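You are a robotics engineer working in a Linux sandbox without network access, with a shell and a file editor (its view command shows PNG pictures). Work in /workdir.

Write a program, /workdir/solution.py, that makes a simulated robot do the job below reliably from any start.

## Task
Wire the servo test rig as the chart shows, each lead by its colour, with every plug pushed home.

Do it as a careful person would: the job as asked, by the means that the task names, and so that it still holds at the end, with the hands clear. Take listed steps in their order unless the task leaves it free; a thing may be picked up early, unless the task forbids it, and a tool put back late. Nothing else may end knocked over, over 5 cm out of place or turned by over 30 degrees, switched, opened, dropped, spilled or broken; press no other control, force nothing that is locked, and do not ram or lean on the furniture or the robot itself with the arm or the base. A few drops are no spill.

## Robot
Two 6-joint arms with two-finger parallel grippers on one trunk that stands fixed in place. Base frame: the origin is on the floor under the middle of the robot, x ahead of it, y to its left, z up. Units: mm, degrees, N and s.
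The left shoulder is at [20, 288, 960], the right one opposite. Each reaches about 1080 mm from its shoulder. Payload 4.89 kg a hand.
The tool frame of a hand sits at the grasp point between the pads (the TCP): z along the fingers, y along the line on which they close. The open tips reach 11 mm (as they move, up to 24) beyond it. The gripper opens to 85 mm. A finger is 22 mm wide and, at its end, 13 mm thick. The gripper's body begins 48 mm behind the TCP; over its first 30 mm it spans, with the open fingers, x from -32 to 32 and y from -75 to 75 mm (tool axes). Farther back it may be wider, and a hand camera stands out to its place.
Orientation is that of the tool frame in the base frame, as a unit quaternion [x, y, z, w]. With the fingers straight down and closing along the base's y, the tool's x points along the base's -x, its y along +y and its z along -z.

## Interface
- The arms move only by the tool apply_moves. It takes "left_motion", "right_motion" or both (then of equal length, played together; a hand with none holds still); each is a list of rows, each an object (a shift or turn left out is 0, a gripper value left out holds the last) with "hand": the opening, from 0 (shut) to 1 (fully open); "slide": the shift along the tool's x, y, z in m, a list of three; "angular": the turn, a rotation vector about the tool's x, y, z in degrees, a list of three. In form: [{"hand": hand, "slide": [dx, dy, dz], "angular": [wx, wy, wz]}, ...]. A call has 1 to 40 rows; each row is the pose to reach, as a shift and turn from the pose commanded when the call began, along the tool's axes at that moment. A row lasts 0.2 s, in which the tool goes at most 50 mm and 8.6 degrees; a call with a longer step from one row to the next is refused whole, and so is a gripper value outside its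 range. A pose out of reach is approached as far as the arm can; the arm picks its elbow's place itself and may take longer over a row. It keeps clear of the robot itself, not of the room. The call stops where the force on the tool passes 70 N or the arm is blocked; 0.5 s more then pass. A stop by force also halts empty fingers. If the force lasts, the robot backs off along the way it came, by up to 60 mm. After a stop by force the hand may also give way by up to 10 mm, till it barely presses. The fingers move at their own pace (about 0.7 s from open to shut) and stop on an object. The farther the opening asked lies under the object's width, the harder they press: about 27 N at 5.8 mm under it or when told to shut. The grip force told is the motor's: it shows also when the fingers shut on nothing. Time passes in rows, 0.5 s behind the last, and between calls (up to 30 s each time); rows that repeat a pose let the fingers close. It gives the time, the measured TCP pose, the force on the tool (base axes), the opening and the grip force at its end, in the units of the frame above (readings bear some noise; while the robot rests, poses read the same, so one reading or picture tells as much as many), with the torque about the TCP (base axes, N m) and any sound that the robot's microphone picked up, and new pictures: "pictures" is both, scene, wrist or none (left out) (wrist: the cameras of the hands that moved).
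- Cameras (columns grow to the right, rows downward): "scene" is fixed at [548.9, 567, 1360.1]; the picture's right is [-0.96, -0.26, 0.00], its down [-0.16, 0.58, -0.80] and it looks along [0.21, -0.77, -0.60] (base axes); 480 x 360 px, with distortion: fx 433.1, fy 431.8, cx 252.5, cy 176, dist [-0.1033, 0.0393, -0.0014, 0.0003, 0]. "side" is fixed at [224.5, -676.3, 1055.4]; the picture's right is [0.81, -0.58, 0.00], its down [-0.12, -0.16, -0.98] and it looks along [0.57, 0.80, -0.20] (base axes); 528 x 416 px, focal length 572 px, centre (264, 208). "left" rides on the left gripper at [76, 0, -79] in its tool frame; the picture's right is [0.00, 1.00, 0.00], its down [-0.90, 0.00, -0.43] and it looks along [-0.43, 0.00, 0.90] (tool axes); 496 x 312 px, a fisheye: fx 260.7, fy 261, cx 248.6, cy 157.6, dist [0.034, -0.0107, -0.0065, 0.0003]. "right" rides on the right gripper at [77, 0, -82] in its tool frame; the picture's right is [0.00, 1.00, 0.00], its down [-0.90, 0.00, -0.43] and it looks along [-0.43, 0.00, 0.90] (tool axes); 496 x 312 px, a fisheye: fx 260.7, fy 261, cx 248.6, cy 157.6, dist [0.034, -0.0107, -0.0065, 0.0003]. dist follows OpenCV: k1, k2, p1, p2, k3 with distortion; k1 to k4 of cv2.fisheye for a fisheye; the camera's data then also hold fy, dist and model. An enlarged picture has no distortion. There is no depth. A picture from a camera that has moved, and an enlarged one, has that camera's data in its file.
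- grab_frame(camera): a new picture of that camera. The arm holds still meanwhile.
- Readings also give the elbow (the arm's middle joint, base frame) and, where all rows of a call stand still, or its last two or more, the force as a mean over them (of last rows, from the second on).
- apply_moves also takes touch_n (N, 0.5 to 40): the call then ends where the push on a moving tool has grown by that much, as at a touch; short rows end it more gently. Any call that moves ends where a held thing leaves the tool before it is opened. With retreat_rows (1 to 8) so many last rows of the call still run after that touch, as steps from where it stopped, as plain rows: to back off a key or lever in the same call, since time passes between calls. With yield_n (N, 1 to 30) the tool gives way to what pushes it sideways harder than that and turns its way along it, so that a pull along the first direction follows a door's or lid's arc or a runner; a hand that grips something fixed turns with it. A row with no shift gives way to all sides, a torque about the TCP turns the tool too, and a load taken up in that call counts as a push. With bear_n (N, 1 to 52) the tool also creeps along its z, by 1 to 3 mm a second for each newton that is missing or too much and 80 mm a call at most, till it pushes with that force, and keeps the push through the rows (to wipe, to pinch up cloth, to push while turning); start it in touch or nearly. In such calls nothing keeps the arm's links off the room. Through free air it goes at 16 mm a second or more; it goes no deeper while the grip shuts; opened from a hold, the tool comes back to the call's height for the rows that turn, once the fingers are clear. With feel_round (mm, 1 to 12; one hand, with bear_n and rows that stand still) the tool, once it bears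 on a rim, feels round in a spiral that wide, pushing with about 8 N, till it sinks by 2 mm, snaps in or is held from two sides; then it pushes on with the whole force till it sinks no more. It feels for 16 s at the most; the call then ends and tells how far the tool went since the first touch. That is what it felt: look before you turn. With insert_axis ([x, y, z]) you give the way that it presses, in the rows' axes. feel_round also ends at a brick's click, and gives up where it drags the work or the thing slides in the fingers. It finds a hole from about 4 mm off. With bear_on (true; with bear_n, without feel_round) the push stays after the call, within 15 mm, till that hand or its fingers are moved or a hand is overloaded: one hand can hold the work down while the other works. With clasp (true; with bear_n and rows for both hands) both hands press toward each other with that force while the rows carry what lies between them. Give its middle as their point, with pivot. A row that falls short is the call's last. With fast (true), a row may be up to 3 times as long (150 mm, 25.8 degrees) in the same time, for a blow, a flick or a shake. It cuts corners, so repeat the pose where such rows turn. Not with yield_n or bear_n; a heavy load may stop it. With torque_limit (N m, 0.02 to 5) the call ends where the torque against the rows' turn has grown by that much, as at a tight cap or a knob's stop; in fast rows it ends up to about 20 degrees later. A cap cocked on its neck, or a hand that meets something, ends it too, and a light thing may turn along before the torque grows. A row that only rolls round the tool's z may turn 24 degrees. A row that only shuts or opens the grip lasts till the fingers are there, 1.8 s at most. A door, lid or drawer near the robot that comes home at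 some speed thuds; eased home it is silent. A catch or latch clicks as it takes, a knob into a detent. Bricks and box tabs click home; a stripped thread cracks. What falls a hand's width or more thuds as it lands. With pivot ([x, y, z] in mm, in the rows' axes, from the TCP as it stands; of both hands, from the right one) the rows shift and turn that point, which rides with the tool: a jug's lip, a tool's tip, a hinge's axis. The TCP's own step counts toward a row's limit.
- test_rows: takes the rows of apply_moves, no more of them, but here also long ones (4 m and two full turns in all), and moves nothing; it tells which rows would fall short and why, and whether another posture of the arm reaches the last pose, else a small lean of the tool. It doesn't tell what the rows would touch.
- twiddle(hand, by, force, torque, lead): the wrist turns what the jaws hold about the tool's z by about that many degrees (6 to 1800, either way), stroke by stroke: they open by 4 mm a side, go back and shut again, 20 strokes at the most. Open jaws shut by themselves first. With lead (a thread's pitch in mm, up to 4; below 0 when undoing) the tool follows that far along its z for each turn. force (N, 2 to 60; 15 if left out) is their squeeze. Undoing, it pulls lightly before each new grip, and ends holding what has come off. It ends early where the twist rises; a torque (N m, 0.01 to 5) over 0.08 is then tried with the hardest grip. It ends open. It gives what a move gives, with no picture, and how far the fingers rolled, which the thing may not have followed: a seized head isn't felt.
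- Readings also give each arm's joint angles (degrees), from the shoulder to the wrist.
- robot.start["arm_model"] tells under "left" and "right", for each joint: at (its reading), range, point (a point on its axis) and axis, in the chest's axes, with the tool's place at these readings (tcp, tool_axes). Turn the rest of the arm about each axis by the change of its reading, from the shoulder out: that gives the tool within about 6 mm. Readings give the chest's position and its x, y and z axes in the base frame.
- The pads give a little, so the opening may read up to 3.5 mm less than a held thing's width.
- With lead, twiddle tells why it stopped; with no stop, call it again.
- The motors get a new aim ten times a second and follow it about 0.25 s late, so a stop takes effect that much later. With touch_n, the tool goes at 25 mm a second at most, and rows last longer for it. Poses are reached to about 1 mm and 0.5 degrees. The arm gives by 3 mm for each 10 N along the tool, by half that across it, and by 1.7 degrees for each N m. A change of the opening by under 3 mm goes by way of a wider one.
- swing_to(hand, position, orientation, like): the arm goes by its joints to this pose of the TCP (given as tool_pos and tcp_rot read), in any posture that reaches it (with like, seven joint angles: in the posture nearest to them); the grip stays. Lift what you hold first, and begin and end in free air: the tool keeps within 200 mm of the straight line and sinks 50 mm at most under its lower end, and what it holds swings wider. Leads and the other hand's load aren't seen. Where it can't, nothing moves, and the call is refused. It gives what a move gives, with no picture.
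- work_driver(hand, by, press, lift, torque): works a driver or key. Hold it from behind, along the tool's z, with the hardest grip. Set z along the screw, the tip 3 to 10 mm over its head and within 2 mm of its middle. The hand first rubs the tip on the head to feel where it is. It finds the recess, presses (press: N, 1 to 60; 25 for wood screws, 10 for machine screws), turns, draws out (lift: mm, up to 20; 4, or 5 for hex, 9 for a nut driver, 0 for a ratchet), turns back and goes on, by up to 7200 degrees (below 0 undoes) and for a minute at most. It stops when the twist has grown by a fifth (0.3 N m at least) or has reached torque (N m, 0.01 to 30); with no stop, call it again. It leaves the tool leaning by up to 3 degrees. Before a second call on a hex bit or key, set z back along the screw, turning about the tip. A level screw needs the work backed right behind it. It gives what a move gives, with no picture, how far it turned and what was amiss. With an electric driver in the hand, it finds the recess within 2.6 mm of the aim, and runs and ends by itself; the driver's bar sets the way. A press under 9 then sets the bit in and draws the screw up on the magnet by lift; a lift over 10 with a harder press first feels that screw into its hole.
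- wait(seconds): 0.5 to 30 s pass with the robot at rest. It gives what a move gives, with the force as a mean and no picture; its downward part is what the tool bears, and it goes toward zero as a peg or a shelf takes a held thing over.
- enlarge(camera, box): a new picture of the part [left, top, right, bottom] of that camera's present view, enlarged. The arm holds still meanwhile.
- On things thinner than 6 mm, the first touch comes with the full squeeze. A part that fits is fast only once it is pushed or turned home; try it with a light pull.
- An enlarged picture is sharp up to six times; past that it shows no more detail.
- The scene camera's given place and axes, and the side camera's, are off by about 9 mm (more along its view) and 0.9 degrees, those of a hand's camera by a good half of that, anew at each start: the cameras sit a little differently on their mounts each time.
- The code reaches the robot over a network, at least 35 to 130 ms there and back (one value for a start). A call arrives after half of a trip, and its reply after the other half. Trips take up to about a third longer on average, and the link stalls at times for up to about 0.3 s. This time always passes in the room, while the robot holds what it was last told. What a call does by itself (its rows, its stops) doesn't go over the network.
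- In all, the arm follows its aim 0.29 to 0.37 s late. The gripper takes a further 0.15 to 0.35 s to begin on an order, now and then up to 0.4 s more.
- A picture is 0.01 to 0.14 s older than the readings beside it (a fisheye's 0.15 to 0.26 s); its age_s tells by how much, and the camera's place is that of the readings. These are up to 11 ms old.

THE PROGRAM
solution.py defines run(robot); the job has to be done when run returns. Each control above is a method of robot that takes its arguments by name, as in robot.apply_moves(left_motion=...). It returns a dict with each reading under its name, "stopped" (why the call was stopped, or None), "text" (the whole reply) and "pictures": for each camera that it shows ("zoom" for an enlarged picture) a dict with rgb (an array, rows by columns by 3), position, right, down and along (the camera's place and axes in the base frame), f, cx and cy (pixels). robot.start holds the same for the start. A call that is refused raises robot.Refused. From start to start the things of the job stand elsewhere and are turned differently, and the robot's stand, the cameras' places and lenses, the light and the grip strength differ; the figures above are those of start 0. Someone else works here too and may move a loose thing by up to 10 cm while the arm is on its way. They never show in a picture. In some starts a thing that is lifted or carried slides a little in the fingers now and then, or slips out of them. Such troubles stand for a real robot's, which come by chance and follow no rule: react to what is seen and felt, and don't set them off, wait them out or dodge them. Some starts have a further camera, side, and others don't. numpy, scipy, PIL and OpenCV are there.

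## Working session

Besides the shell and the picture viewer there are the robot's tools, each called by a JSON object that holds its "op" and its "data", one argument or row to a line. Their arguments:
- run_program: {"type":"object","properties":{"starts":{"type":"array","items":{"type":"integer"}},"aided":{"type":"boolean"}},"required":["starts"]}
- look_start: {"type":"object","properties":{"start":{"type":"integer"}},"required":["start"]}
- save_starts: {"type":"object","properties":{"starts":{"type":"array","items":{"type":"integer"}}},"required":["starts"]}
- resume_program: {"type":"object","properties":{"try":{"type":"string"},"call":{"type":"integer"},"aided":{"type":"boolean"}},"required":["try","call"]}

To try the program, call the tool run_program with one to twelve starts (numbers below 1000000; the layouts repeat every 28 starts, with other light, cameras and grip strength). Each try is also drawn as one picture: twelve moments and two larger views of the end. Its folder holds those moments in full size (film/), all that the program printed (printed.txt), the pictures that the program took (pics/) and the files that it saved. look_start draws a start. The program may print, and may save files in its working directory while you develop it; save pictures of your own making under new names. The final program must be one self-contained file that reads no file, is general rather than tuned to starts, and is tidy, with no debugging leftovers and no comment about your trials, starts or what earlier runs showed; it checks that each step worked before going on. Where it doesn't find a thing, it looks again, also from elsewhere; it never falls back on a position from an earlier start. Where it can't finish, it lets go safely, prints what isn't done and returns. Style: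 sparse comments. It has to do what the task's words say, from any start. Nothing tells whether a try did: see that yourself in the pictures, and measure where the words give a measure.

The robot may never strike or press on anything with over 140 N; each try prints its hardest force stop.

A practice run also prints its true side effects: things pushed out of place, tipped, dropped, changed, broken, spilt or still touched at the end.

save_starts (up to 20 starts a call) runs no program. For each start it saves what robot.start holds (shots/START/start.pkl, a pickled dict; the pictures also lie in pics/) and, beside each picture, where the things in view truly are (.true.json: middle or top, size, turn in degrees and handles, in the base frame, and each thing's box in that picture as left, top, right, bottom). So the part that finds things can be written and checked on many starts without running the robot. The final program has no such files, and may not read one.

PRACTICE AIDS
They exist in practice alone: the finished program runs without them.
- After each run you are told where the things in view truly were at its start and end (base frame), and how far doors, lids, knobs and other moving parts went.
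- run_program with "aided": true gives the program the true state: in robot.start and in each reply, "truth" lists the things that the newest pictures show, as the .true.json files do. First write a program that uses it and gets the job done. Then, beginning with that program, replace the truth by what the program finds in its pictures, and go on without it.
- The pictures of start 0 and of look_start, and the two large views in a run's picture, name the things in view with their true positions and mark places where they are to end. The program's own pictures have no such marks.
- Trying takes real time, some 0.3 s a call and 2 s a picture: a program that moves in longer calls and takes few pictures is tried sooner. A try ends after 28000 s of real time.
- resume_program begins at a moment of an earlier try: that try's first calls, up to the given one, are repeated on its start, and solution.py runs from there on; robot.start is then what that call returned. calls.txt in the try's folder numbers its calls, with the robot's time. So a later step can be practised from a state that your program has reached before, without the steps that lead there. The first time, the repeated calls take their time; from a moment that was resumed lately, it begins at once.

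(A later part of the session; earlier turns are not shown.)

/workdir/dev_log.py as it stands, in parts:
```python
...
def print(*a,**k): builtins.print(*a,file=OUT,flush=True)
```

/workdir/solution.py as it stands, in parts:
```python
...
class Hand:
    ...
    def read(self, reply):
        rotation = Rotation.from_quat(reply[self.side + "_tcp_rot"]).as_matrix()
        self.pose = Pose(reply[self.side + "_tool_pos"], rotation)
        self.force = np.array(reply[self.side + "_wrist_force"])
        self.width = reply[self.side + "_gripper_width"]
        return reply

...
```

```bash
cd /workdir && cat > lint.py <<'E'
import symtable,builtins,ast,sys
s=open('solution.py').read()
top=symtable.symtable(s,'s','exec')
defined={x.get_name() for x in top.get_symbols() if x.is_assigned() or x.is_imported() or x.is_namespace()}
used=set()
def walk(t):
    for x in t.get_symbols():
        if x.is_referenced() and (x.is_global() or t is top):
            used.add(x.get_name())
            if x.get_name() not in defined and not hasattr(builtins,x.get_name()): print('undefined',x.get_name(),t.get_name())
        if t.get_type()=='function' and x.is_local() and not x.is_referenced() and x.get_name() not in('_','self') :
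            kids=[]
            def k(u):
                for c in u.get_children():
                    kids.extend(y.get_name() for y in c.get_symbols() if y.is_free()); k(c)
            k(t)
            if x.get_name() not in kids: print('unused',x.get_name(),t.get_name())
    for c in t.get_children(): walk(c)
walk(top); print('unused globals',defined-used)
E
python3 lint.py; python3 -c "import solution"
```

```text
unused .0 genexpr
unused .0 genexpr
unused ahead row_shift
unused pose misfit
unused errors misfit
unused .0 genexpr
unused uv chart_wiring
unused .0 genexpr
unused colour fit_plug
unused flanks fit_plug
unused .0 genexpr
unused .0 genexpr
unused x ridges
unused y ridges
unused .0 genexpr
unused colour crossing
unused .0 genexpr
unused ends course
unused ways course
unused .0 genexpr
unused plan survey
unused .0 genexpr
unused .0 genexpr
unused .0 genexpr
unused seated lie
unused loose lie
unused .0 genexpr
unused .0 genexpr
unused .0 genexpr
unused .0 genexpr
unused .0 genexpr
unused .0 genexpr
unused .0 genexpr
unused .0 genexpr
unused globals {'run'}
```

{"op": "run_program", "data": {
  "starts": [1008,1009,1010,1011,1012,1013,1014,1015,1016,1017,1018,1019]
}}

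```text
start 1008: the program ran to its end; ended at 529 s after 326 calls; force stops 0; side effects: none; picture: runs/023_start1008/film.png
truly, at the start (base frame, mm): white rig lead middle [661.0, 132.0, 745.0]; white rig plug middle [757.0, 152.0, 748.0], turned -99.0 degrees; white rig plug middle [746.0, 84.0, 748.0], turned -100.0 degrees; red rig lead middle [742.0, 57.0, 745.0]; red rig plug middle [838.0, 64.0, 748.0], turned -107.0 degrees; red rig plug middle [820.0, -1.0, 748.0], turned -106.0 degrees; yellow rig lead middle [735.0, -96.0, 745.0]; yellow rig plug middle [828.0, -62.0, 748.0], turned -90.0 degrees; yellow rig plug middle [828.0, -130.0, 748.0], turned -90.0 degrees; blue rig lead middle [685.0, -253.0, 745.0]; blue rig plug middle [782.0, -229.0, 748.0], turned -96.0 degrees; blue rig plug middle [774.0, -297.0, 748.0], turned -96.0 degrees; clear fan cover middle [743.0, -440.0, 753.0], turned 0.0 degrees
truly, at the end (base frame, mm): white rig lead middle [764.0, 94.0, 759.0]; white rig plug middle [851.0, 161.0, 772.0], turned -90.0 degrees; white rig plug middle [850.0, 27.0, 772.0], turned -90.0 degrees; red rig lead middle [762.0, 41.0, 757.0]; red rig plug middle [851.0, 93.0, 772.0], turned -90.0 degrees; red rig plug middle [851.0, -10.0, 772.0], turned -90.0 degrees; yellow rig lead middle [761.0, -116.0, 758.0]; yellow rig plug middle [853.0, -88.0, 772.0], turned -90.0 degrees; yellow rig plug middle [852.0, -141.0, 772.0], turned -90.0 degrees; blue rig lead middle [761.0, -205.0, 758.0]; blue rig plug middle [852.0, -179.0, 772.0], turned -90.0 degrees; blue rig plug middle [852.0, -231.0, 772.0], turned -90.0 degrees; clear fan cover middle [743.0, -440.0, 753.0], turned 0.0 degrees

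start 1009: the program ran to its end; ended at 519 s after 311 calls; force stops 0; side effects: none; picture: runs/023_start1009/film.png
truly, at the start (base frame, mm): white rig lead middle [703.0, 169.0, 745.0]; white rig plug middle [800.0, 178.0, 748.0], turned -106.0 degrees; white rig plug middle [782.0, 112.0, 748.0], turned -106.0 degrees; red rig lead middle [704.0, -48.0, 745.0]; red rig plug middle [775.0, 18.0, 748.0], turned -67.0 degrees; red rig plug middle [802.0, -44.0, 748.0], turned -67.0 degrees; yellow rig lead middle [650.0, -133.0, 745.0]; yellow rig plug middle [742.0, -96.0, 748.0], turned -87.0 degrees; yellow rig plug middle [744.0, -163.0, 748.0], turned -88.0 degrees; blue rig lead middle [734.0, -251.0, 745.0]; blue rig plug middle [822.0, -205.0, 748.0], turned -83.0 degrees; blue rig plug middle [831.0, -273.0, 748.0], turned -83.0 degrees; clear fan cover middle [743.0, -440.0, 753.0], turned 0.0 degrees; white cover spacer middle [898.0, -375.0, 758.0], turned 180.0 degrees; white cover spacer middle [898.0, -425.0, 758.0], turned 180.0 degrees; white cover spacer middle [898.0, -475.0, 758.0], turned 180.0 degrees
truly, at the end (base frame, mm): white rig lead middle [764.0, 94.0, 759.0]; white rig plug middle [851.0, 161.0, 772.0], turned -90.0 degrees; white rig plug middle [851.0, 27.0, 772.0], turned -90.0 degrees; red rig lead middle [762.0, 41.0, 757.0]; red rig plug middle [851.0, 93.0, 772.0], turned -90.0 degrees; red rig plug middle [851.0, -10.0, 772.0], turned -90.0 degrees; yellow rig lead middle [761.0, -114.0, 758.0]; yellow rig plug middle [853.0, -88.0, 772.0], turned -90.0 degrees; yellow rig plug middle [852.0, -142.0, 772.0], turned -90.0 degrees; blue rig lead middle [761.0, -205.0, 758.0]; blue rig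 plug middle [852.0, -179.0, 772.0], turned -90.0 degrees; blue rig plug middle [852.0, -231.0, 772.0], turned -90.0 degrees; clear fan cover middle [743.0, -440.0, 753.0], turned 0.0 degrees

start 1010: the program ran to its end; ended at 519 s after 307 calls; force stops 0; side effects: none; picture: runs/023_start1010/film.png
truly, at the start (base frame, mm): white rig lead middle [666.0, 224.0, 745.0]; white rig plug middle [764.0, 219.0, 748.0], turned -113.0 degrees; white rig plug middle [737.0, 157.0, 748.0], turned -113.0 degrees; red rig lead middle [675.0, 60.0, 745.0]; red rig plug middle [769.0, 85.0, 748.0], turned -96.0 degrees; red rig plug middle [762.0, 17.0, 748.0], turned -96.0 degrees; yellow rig lead middle [683.0, -83.0, 745.0]; yellow rig plug middle [768.0, -33.0, 748.0], turned -80.0 degrees; yellow rig plug middle [780.0, -99.0, 748.0], turned -80.0 degrees; blue rig lead middle [638.0, -178.0, 745.0]; blue rig plug middle [729.0, -139.0, 748.0], turned -87.0 degrees; blue rig plug middle [733.0, -206.0, 748.0], turned -87.0 degrees; clear fan cover middle [743.0, -390.0, 753.0], turned 0.0 degrees
truly, at the end (base frame, mm): white rig lead middle [764.0, 145.0, 759.0]; white rig plug middle [851.0, 212.0, 772.0], turned -90.0 degrees; white rig plug middle [851.0, 78.0, 772.0], turned -90.0 degrees; red rig lead middle [762.0, 92.0, 758.0]; red rig plug middle [851.0, 143.0, 772.0], turned -90.0 degrees; red rig plug middle [851.0, 40.0, 772.0], turned -90.0 degrees; yellow rig lead middle [761.0, -64.0, 758.0]; yellow rig plug middle [853.0, -38.0, 772.0], turned -90.0 degrees; yellow rig plug middle [853.0, -91.0, 772.0], turned -90.0 degrees; blue rig lead middle [761.0, -154.0, 758.0]; blue rig plug middle [853.0, -129.0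, 772.0], turned -90.0 degrees; blue rig plug middle [853.0, -181.0, 772.0], turned -90.0 degrees; clear fan cover middle [743.0, -390.0, 753.0], turned 0.0 degrees

start 1011: the program ran to its end; ended at 529 s after 312 calls; force stops 0; side effects: none; picture: runs/023_start1011/film.png
truly, at the start (base frame, mm): white rig lead middle [717.0, 245.0, 744.0]; white rig plug middle [810.0, 216.0, 748.0], turned -128.0 degrees; white rig plug middle [768.0, 163.0, 748.0], turned -128.0 degrees; red rig lead middle [685.0, 125.0, 745.0]; red rig plug middle [779.0, 102.0, 748.0], turned -124.0 degrees; red rig plug middle [741.0, 46.0, 748.0], turned -124.0 degrees; yellow rig lead middle [676.0, -39.0, 745.0]; yellow rig plug middle [772.0, -16.0, 748.0], turned -97.0 degrees; yellow rig plug middle [764.0, -84.0, 748.0], turned -97.0 degrees; blue rig lead middle [644.0, -191.0, 745.0]; blue rig plug middle [724.0, -132.0, 748.0], turned -74.0 degrees; blue rig plug middle [743.0, -198.0, 748.0], turned -74.0 degrees; clear fan cover middle [743.0, -390.0, 753.0], turned 0.0 degrees; white cover spacer middle [898.0, -325.0, 758.0], turned 180.0 degrees; white cover spacer middle [898.0, -375.0, 758.0], turned 180.0 degrees; white cover spacer middle [898.0, -425.0, 758.0], turned 180.0 degrees
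truly, at the end (base frame, mm): white rig lead middle [764.0, 144.0, 759.0]; white rig plug middle [851.0, 211.0, 772.0], turned -90.0 degrees; white rig plug middle [851.0, 77.0, 772.0], turned -90.0 degrees; red rig lead middle [762.0, 92.0, 757.0]; red rig plug middle [851.0, 143.0, 772.0], turned -90.0 degrees; red rig plug middle [851.0, 40.0, 772.0], turned -90.0 degrees; yellow rig lead middle [761.0, -65.0, 758.0]; yellow rig plug middle [852.0, -38.0, 772.0], turned -90.0 degrees; yellow rig plug middle [852.0, -91.0, 772.0], turned -90.0 degrees; blue rig lead middle [761.0, -155.0, 758.0]; blue rig plug middle [852.0, -129.0, 772.0], turned -90.0 degrees; blue rig plug middle [852.0, -181.0, 772.0], turned -90.0 degrees; clear fan cover middle [743.0, -390.0, 753.0], turned 0.0 degrees

start 1012: the program ran to its end; ended at 544 s after 319 calls; force stops 0; side effects: none; picture: runs/023_start1012/film.png
truly, at the start (base frame, mm): white rig lead middle [659.0, 149.0, 745.0]; white rig plug middle [738.0, 205.0, 748.0], turned -76.0 degrees; white rig plug middle [755.0, 139.0, 748.0], turned -76.0 degrees; red rig lead middle [732.0, 77.0, 745.0]; red rig plug middle [828.0, 92.0, 748.0], turned -102.0 degrees; red rig plug middle [814.0, 25.0, 748.0], turned -102.0 degrees; yellow rig lead middle [690.0, -82.0, 745.0]; yellow rig plug middle [774.0, -30.0, 748.0], turned -78.0 degrees; yellow rig plug middle [788.0, -96.0, 748.0], turned -78.0 degrees; blue rig lead middle [715.0, -187.0, 745.0]; blue rig plug middle [814.0, -184.0, 748.0], turned -108.0 degrees; blue rig plug middle [793.0, -248.0, 748.0], turned -108.0 degrees
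truly, at the end (base frame, mm): white rig lead middle [764.0, 144.0, 759.0]; white rig plug middle [851.0, 211.0, 772.0], turned -90.0 degrees; white rig plug middle [850.0, 77.0, 772.0], turned -90.0 degrees; red rig lead middle [762.0, 92.0, 757.0]; red rig plug middle [851.0, 143.0, 772.0], turned -90.0 degrees; red rig plug middle [851.0, 40.0, 772.0], turned -90.0 degrees; yellow rig lead middle [761.0, -65.0, 758.0]; yellow rig plug middle [852.0, -38.0, 772.0], turned -90.0 degrees; yellow rig plug middle [852.0, -92.0, 772.0], turned -90.0 degrees; blue rig lead middle [761.0, -155.0, 758.0]; blue rig plug middle [852.0, -129.0, 772.0], turned -90.0 degrees; blue rig plug middle [852.0, -181.0, 772.0], turned -90.0 degrees; clear fan cover middle [743.0, -390.0, 753.0], turned 0.0 degrees

start 1013: the program ran to its end; ended at 541 s after 314 calls; force stops 0; side effects: none; picture: runs/023_start1013/film.png
truly, at the start (base frame, mm): white rig lead middle [645.0, 209.0, 745.0]; white rig plug middle [742.0, 213.0, 748.0], turned -109.0 degrees; white rig plug middle [721.0, 148.0, 748.0], turned -109.0 degrees; red rig lead middle [690.0, 97.0, 745.0]; red rig plug middle [787.0, 95.0, 748.0], turned -111.0 degrees; red rig plug middle [762.0, 32.0, 748.0], turned -111.0 degrees; yellow rig lead middle [734.0, -12.0, 745.0]; yellow rig plug middle [832.0, -18.0, 748.0], turned -114.0 degrees; yellow rig plug middle [805.0, -80.0, 748.0], turned -114.0 degrees; blue rig lead middle [605.0, -146.0, 744.0]; blue rig plug middle [704.0, -134.0, 748.0], turned -103.0 degrees; blue rig plug middle [688.0, -201.0, 748.0], turned -103.0 degrees
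truly, at the end (base frame, mm): white rig lead middle [764.0, 145.0, 759.0]; white rig plug middle [851.0, 212.0, 772.0], turned -90.0 degrees; white rig plug middle [851.0, 78.0, 772.0], turned -90.0 degrees; red rig lead middle [762.0, 92.0, 758.0]; red rig plug middle [851.0, 143.0, 772.0], turned -90.0 degrees; red rig plug middle [851.0, 40.0, 772.0], turned -90.0 degrees; yellow rig lead middle [761.0, -65.0, 758.0]; yellow rig plug middle [853.0, -38.0, 772.0], turned -90.0 degrees; yellow rig plug middle [852.0, -91.0, 772.0], turned -90.0 degrees; blue rig lead middle [761.0, -154.0, 758.0]; blue rig plug middle [852.0, -129.0, 772.0], turned -90.0 degrees; blue rig plug middle [852.0, -181.0, 772.0], turned -90.0 degrees; clear fan cover middle [743.0, -390.0, 753.0], turned 0.0 degrees

start 1014: the program ran to its end; ended at 485 s after 287 calls; force stops 0; side effects: none; picture: runs/023_start1014/film.png
truly, at the start (base frame, mm): white rig lead middle [626.0, 185.0, 745.0]; white rig plug middle [720.0, 210.0, 748.0], turned -96.0 degrees; white rig plug middle [713.0, 142.0, 748.0], turned -96.0 degrees; red rig lead middle [647.0, 59.0, 745.0]; red rig plug middle [741.0, 82.0, 748.0], turned -97.0 degrees; red rig plug middle [733.0, 14.0, 748.0], turned -97.0 degrees; yellow rig lead middle [726.0, -69.0, 745.0]; yellow rig plug middle [822.0, -44.0, 748.0], turned -96.0 degrees; yellow rig plug middle [815.0, -111.0, 748.0], turned -96.0 degrees; blue rig lead middle [674.0, -229.0, 745.0]; blue rig plug middle [745.0, -160.0, 748.0], turned -66.0 degrees; blue rig plug middle [773.0, -222.0, 748.0], turned -66.0 degrees; clear fan cover middle [743.0, -390.0, 753.0], turned 0.0 degrees; white cover spacer middle [898.0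, -325.0, 758.0], turned 180.0 degrees; white cover spacer middle [898.0, -375.0, 758.0], turned 180.0 degrees
truly, at the end (base frame, mm): white rig lead middle [765.0, 135.0, 760.0]; white rig plug middle [851.0, 212.0, 772.0], turned -90.0 degrees; white rig plug middle [851.0, 78.0, 772.0], turned -90.0 degrees; red rig lead middle [765.0, 108.0, 759.0]; red rig plug middle [851.0, 143.0, 772.0], turned -90.0 degrees; red rig plug middle [851.0, 40.0, 773.0], turned -90.0 degrees; yellow rig lead middle [761.0, -64.0, 758.0]; yellow rig plug middle [853.0, -38.0, 772.0], turned -90.0 degrees; yellow rig plug middle [852.0, -91.0, 772.0], turned -90.0 degrees; blue rig lead middle [761.0, -154.0, 758.0]; blue rig plug middle [852.0, -129.0, 772.0], turned -90.0 degrees; blue rig plug middle [852.0, -181.0, 772.0], turned -90.0 degrees; clear fan cover middle [743.0, -390.0, 753.0], turned 0.0 degrees

start 1015: the program ran to its end; ended at 577 s after 330 calls; force stops 0; side effects: none; picture: runs/023_start1015/film.png
truly, at the start (base frame, mm): white rig lead middle [630.0, 160.0, 745.0]; white rig plug middle [723.0, 190.0, 748.0], turned -93.0 degrees; white rig plug middle [719.0, 122.0, 748.0], turned -93.0 degrees; red rig lead middle [735.0, 155.0, 749.0]; red rig plug middle [826.0, 184.0, 748.0], turned -93.0 degrees; red rig plug middle [822.0, 116.0, 748.0], turned -93.0 degrees; yellow rig lead middle [737.0, 53.0, 745.0]; yellow rig plug middle [833.0, 31.0, 748.0], turned -123.0 degrees; yellow rig plug middle [796.0, -26.0, 748.0], turned -123.0 degrees; blue rig lead middle [718.0, -155.0, 745.0]; blue rig plug middle [814.0, -132.0, 748.0], turned -97.0 degrees; blue rig plug middle [806.0, -200.0, 748.0], turned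 -97.0 degrees; clear fan cover middle [743.0, -340.0, 753.0], turned 0.0 degrees; white cover spacer middle [898.0, -275.0, 758.0], turned 180.0 degrees; white cover spacer middle [898.0, -325.0, 758.0], turned 180.0 degrees; white cover spacer middle [898.0, -375.0, 758.0], turned 180.0 degrees
truly, at the end (base frame, mm): white rig lead middle [765.0, 202.0, 758.0]; white rig plug middle [851.0, 262.0, 772.0], turned -90.0 degrees; white rig plug middle [851.0, 128.0, 772.0], turned -90.0 degrees; red rig lead middle [763.0, 141.0, 757.0]; red rig plug middle [851.0, 193.0, 772.0], turned -90.0 degrees; red rig plug middle [851.0, 90.0, 772.0], turned -90.0 degrees; yellow rig lead middle [761.0, -15.0, 758.0]; yellow rig plug middle [853.0, 12.0, 772.0], turned -90.0 degrees; yellow rig plug middle [852.0, -41.0, 772.0], turned -90.0 degrees; blue rig lead middle [761.0, -104.0, 758.0]; blue rig plug middle [853.0, -79.0, 772.0], turned -90.0 degrees; blue rig plug middle [852.0, -131.0, 772.0], turned -90.0 degrees; clear fan cover middle [743.0, -340.0, 753.0], turned 0.0 degrees

start 1016: the program ran to its end; ended at 543 s after 311 calls; force stops 0; side effects: none; picture: runs/023_start1016/film.png
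truly, at the start (base frame, mm): white rig lead middle [666.0, 257.0, 745.0]; white rig plug middle [751.0, 304.0, 748.0], turned -81.0 degrees; white rig plug middle [762.0, 238.0, 748.0], turned -83.0 degrees; red rig lead middle [735.0, 187.0, 745.0]; red rig plug middle [830.0, 196.0, 748.0], turned -107.0 degrees; red rig plug middle [815.0, 130.0, 748.0], turned -105.0 degrees; yellow rig lead middle [739.0, -4.0, 750.0]; yellow rig plug middle [807.0, 68.0, 748.0], turned -66.0 degrees; yellow rig plug middle [835.0, 7.0, 748.0], turned -66.0 degrees; blue rig lead middle [655.0, -37.0, 745.0]; blue rig plug middle [755.0, -37.0, 748.0], turned -110.0 degrees; blue rig plug middle [732.0, -101.0, 748.0], turned -110.0 degrees; clear fan cover middle [743.0, -290.0, 753.0], turned 0.0 degrees
truly, at the end (base frame, mm): white rig lead middle [764.0, 244.0, 759.0]; white rig plug middle [851.0, 312.0, 772.0], turned -90.0 degrees; white rig plug middle [851.0, 178.0, 772.0], turned -90.0 degrees; red rig lead middle [762.0, 191.0, 757.0]; red rig plug middle [851.0, 243.0, 772.0], turned -90.0 degrees; red rig plug middle [851.0, 140.0, 772.0], turned -90.0 degrees; yellow rig lead middle [762.0, 31.0, 760.0]; yellow rig plug middle [853.0, 62.0, 772.0], turned -90.0 degrees; yellow rig plug middle [853.0, 9.0, 772.0], turned -90.0 degrees; blue rig lead middle [761.0, -54.0, 758.0]; blue rig plug middle [853.0, -29.0, 772.0], turned -90.0 degrees; blue rig plug middle [852.0, -81.0, 772.0], turned -90.0 degrees; clear fan cover middle [743.0, -290.0, 753.0], turned 0.0 degrees

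start 1017: the program ran to its end; ended at 507 s after 304 calls; force stops 0; side effects: none; picture: runs/023_start1017/film.png
truly, at the start (base frame, mm): white rig lead middle [710.0, 161.0, 745.0]; white rig plug middle [807.0, 152.0, 748.0], turned -116.0 degrees; white rig plug middle [778.0, 91.0, 748.0], turned -116.0 degrees; red rig lead middle [651.0, -93.0, 745.0]; red rig plug middle [728.0, -33.0, 748.0], turned -72.0 degrees; red rig plug middle [748.0, -98.0, 748.0], turned -72.0 degrees; yellow rig lead middle [736.0, -98.0, 745.0]; yellow rig plug middle [829.0, -65.0, 748.0], turned -91.0 degrees; yellow rig plug middle [828.0, -133.0, 748.0], turned -91.0 degrees; blue rig lead middle [688.0, -234.0, 745.0]; blue rig plug middle [787.0, -246.0, 748.0], turned -117.0 degrees; blue rig plug middle [756.0, -307.0, 748.0], turned -117.0 degrees; clear fan cover middle [743.0, -440.0, 753.0], turned 0.0 degrees
truly, at the end (base frame, mm): white rig lead middle [764.0, 94.0, 757.0]; white rig plug middle [851.0, 161.0, 772.0], turned -90.0 degrees; white rig plug middle [851.0, 27.0, 772.0], turned -90.0 degrees; red rig lead middle [762.0, 42.0, 758.0]; red rig plug middle [851.0, 93.0, 772.0], turned -90.0 degrees; red rig plug middle [851.0, -10.0, 772.0], turned -90.0 degrees; yellow rig lead middle [761.0, -116.0, 758.0]; yellow rig plug middle [852.0, -88.0, 772.0], turned -90.0 degrees; yellow rig plug middle [852.0, -141.0, 772.0], turned -90.0 degrees; blue rig lead middle [761.0, -205.0, 758.0]; blue rig plug middle [852.0, -179.0, 772.0], turned -90.0 degrees; blue rig plug middle [852.0, -232.0, 772.0], turned -90.0 degrees; clear fan cover middle [743.0, -440.0, 753.0], turned 0.0 degrees

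start 1018: the program ran to its end; ended at 567 s after 321 calls; force stops 0; side effects: none; picture: runs/023_start1018/film.png
truly, at the start (base frame, mm): white rig lead middle [642.0, 163.0, 745.0]; white rig plug middle [732.0, 201.0, 748.0], turned -87.0 degrees; white rig plug middle [735.0, 133.0, 748.0], turned -87.0 degrees; red rig lead middle [732.0, 58.0, 746.0]; red rig plug middle [827.0, 83.0, 748.0], turned -96.0 degrees; red rig plug middle [817.0, 15.0, 748.0], turned -94.0 degrees; yellow rig lead middle [738.0, -17.0, 745.0]; yellow rig plug middle [836.0, -32.0, 748.0], turned -119.0 degrees; yellow rig plug middle [803.0, -91.0, 748.0], turned -119.0 degrees; blue rig lead middle [594.0, -84.0, 743.0]; blue rig plug middle [692.0, -68.0, 748.0], turned -101.0 degrees; blue rig plug middle [679.0, -135.0, 748.0], turned -101.0 degrees; clear fan cover middle [743.0, -390.0, 753.0], turned 0.0 degrees; white cover spacer middle [898.0, -325.0, 758.0], turned 180.0 degrees; white cover spacer middle [898.0, -375.0, 758.0], turned 180.0 degrees; white cover spacer middle [898.0, -425.0, 758.0], turned 180.0 degrees
truly, at the end (base frame, mm): white rig lead middle [764.0, 145.0, 759.0]; white rig plug middle [851.0, 212.0, 772.0], turned -90.0 degrees; white rig plug middle [851.0, 78.0, 772.0], turned -90.0 degrees; red rig lead middle [762.0, 92.0, 757.0]; red rig plug middle [851.0, 143.0, 772.0], turned -90.0 degrees; red rig plug middle [851.0, 40.0, 772.0], turned -90.0 degrees; yellow rig lead middle [761.0, -65.0, 758.0]; yellow rig plug middle [853.0, -38.0, 772.0], turned -90.0 degrees; yellow rig plug middle [852.0, -91.0, 772.0], turned -90.0 degrees; blue rig lead middle [761.0, -162.0, 758.0]; blue rig plug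 middle [852.0, -129.0, 772.0], turned -90.0 degrees; blue rig plug middle [852.0, -181.0, 772.0], turned -90.0 degrees; clear fan cover middle [743.0, -390.0, 753.0], turned 0.0 degrees

start 1019: the program ran to its end; ended at 518 s after 303 calls; force stops 0; side effects: none; picture: runs/023_start1019/film.png
truly, at the start (base frame, mm): white rig lead middle [636.0, 149.0, 745.0]; white rig plug middle [720.0, 197.0, 748.0], turned -81.0 degrees; white rig plug middle [731.0, 130.0, 748.0], turned -81.0 degrees; red rig lead middle [747.0, 194.0, 745.0]; red rig plug middle [841.0, 168.0, 748.0], turned -126.0 degrees; red rig plug middle [802.0, 113.0, 748.0], turned -126.0 degrees; yellow rig lead middle [720.0, -52.0, 745.0]; yellow rig plug middle [814.0, -19.0, 748.0], turned -91.0 degrees; yellow rig plug middle [813.0, -87.0, 748.0], turned -91.0 degrees; blue rig lead middle [664.0, -215.0, 745.0]; blue rig plug middle [740.0, -151.0, 748.0], turned -70.0 degrees; blue rig plug middle [763.0, -215.0, 748.0], turned -70.0 degrees; clear fan cover middle [743.0, -390.0, 753.0], turned 0.0 degrees; white cover spacer middle [898.0, -325.0, 758.0], turned 180.0 degrees; white cover spacer middle [898.0, -375.0, 758.0], turned 180.0 degrees; white cover spacer middle [898.0, -425.0, 758.0], turned 180.0 degrees
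truly, at the end (base frame, mm): white rig lead middle [764.0, 144.0, 757.0]; white rig plug middle [851.0, 211.0, 772.0], turned -90.0 degrees; white rig plug middle [851.0, 77.0, 772.0], turned -90.0 degrees; red rig lead middle [762.0, 91.0, 758.0]; red rig plug middle [851.0, 142.0, 772.0], turned -90.0 degrees; red rig plug middle [851.0, 40.0, 772.0], turned -90.0 degrees; yellow rig lead middle [761.0, -66.0, 758.0]; yellow rig plug middle [852.0, -38.0, 772.0], turned -90.0 degrees; yellow rig plug middle [852.0, -92.0, 772.0], turned -90.0 degrees; blue rig lead middle [761.0, -155.0, 758.0]; blue rig plug middle [852.0, -129.0, 772.0], turned -90.0 degrees; blue rig plug middle [852.0, -182.0, 772.0], turned -90.0 degrees; clear fan cover middle [743.0, -390.0, 753.0], turned 0.0 degrees
```

```bash
cd /workdir && for r in runs/023_*; do echo "== $r: $(cat $r/printed.txt | tr '\n' '|' | cut -c1-400)"; done; ls runs/023_start1014 runs/023_start1014/film
```

```text
== runs/023_start1008: 
== runs/023_start1009: 
== runs/023_start1010: 
== runs/023_start1011: 
== runs/023_start1012: 
== runs/023_start1013: 
== runs/023_start1014: 
== runs/023_start1015: 
== runs/023_start1016: 
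== runs/023_start1017: 
== runs/023_start1018: 
== runs/023_start1019: 
runs/023_start1014:
calls.txt
film
film.png
pics
printed.txt
solution.py

runs/023_start1014/film:
00_0s.png
01_28s.png
02_57s.png
03_78s.png
04_105s.png
05_134s.png
06_168s.png
07_212s.png
08_267s.png
09_315s.png
10_392s.png
11_485s.png
```

View /workdir/runs/023_start1014/film.png

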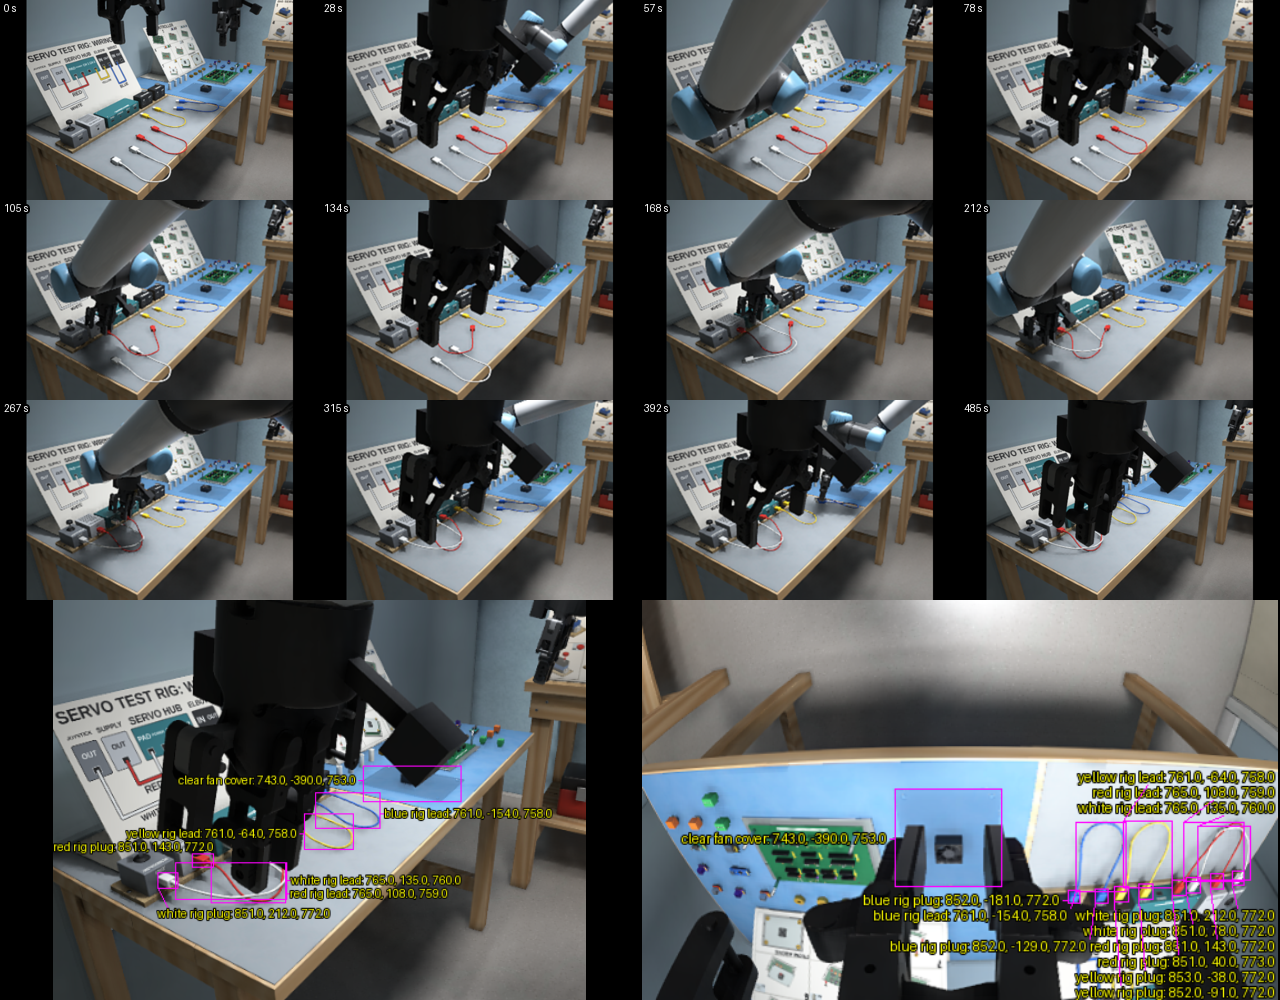

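```bash
cd /workdir && python3 - <<'E'
import glob
from PIL import Image
fs=sorted(f for f in glob.glob('runs/023_start1014/pics/*.png'))
z=[f for f in fs if 'zoom' in f]
print(len(fs),len(z),z[:18],z[-8:])
sheet=Image.new('RGB',(1280,1100))
im=Image.open(z[14]); im.thumbnail((1280,460)); sheet.paste(im,(0,0))
for i,f in enumerate(z[-8:]):
    im=Image.open(f); im.thumbnail((320,320)); sheet.paste(im,(320*(i%4),460+320*(i//4)))
sheet.save('v/final_check.png')
E
```

```text
77 71 ['runs/023_start1014/pics/010_zoom.png', 'runs/023_start1014/pics/013_zoom.png', 'runs/023_start1014/pics/015_zoom.png', 'runs/023_start1014/pics/018_zoom.png', 'runs/023_start1014/pics/020_zoom.png', 'runs/023_start1014/pics/023_zoom.png', 'runs/023_start1014/pics/025_zoom.png', 'runs/023_start1014/pics/029_zoom.png', 'runs/023_start1014/pics/032_zoom.png', 'runs/023_start1014/pics/034_zoom.png', 'runs/023_start1014/pics/037_zoom.png', 'runs/023_start1014/pics/039_zoom.png', 'runs/023_start1014/pics/042_zoom.png', 'runs/023_start1014/pics/044_zoom.png', 'runs/023_start1014/pics/047_zoom.png', 'runs/023_start1014/pics/050_zoom.png', 'runs/023_start1014/pics/055_zoom.png', 'runs/023_start1014/pics/062_zoom.png'] ['runs/023_start1014/pics/311_zoom.png', 'runs/023_start1014/pics/313_zoom.png', 'runs/023_start1014/pics/316_zoom.png', 'runs/023_start1014/pics/318_zoom.png', 'runs/023_start1014/pics/321_zoom.png', 'runs/023_start1014/pics/323_zoom.png', 'runs/023_start1014/pics/325_zoom.png', 'runs/023_start1014/pics/327_zoom.png']
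```

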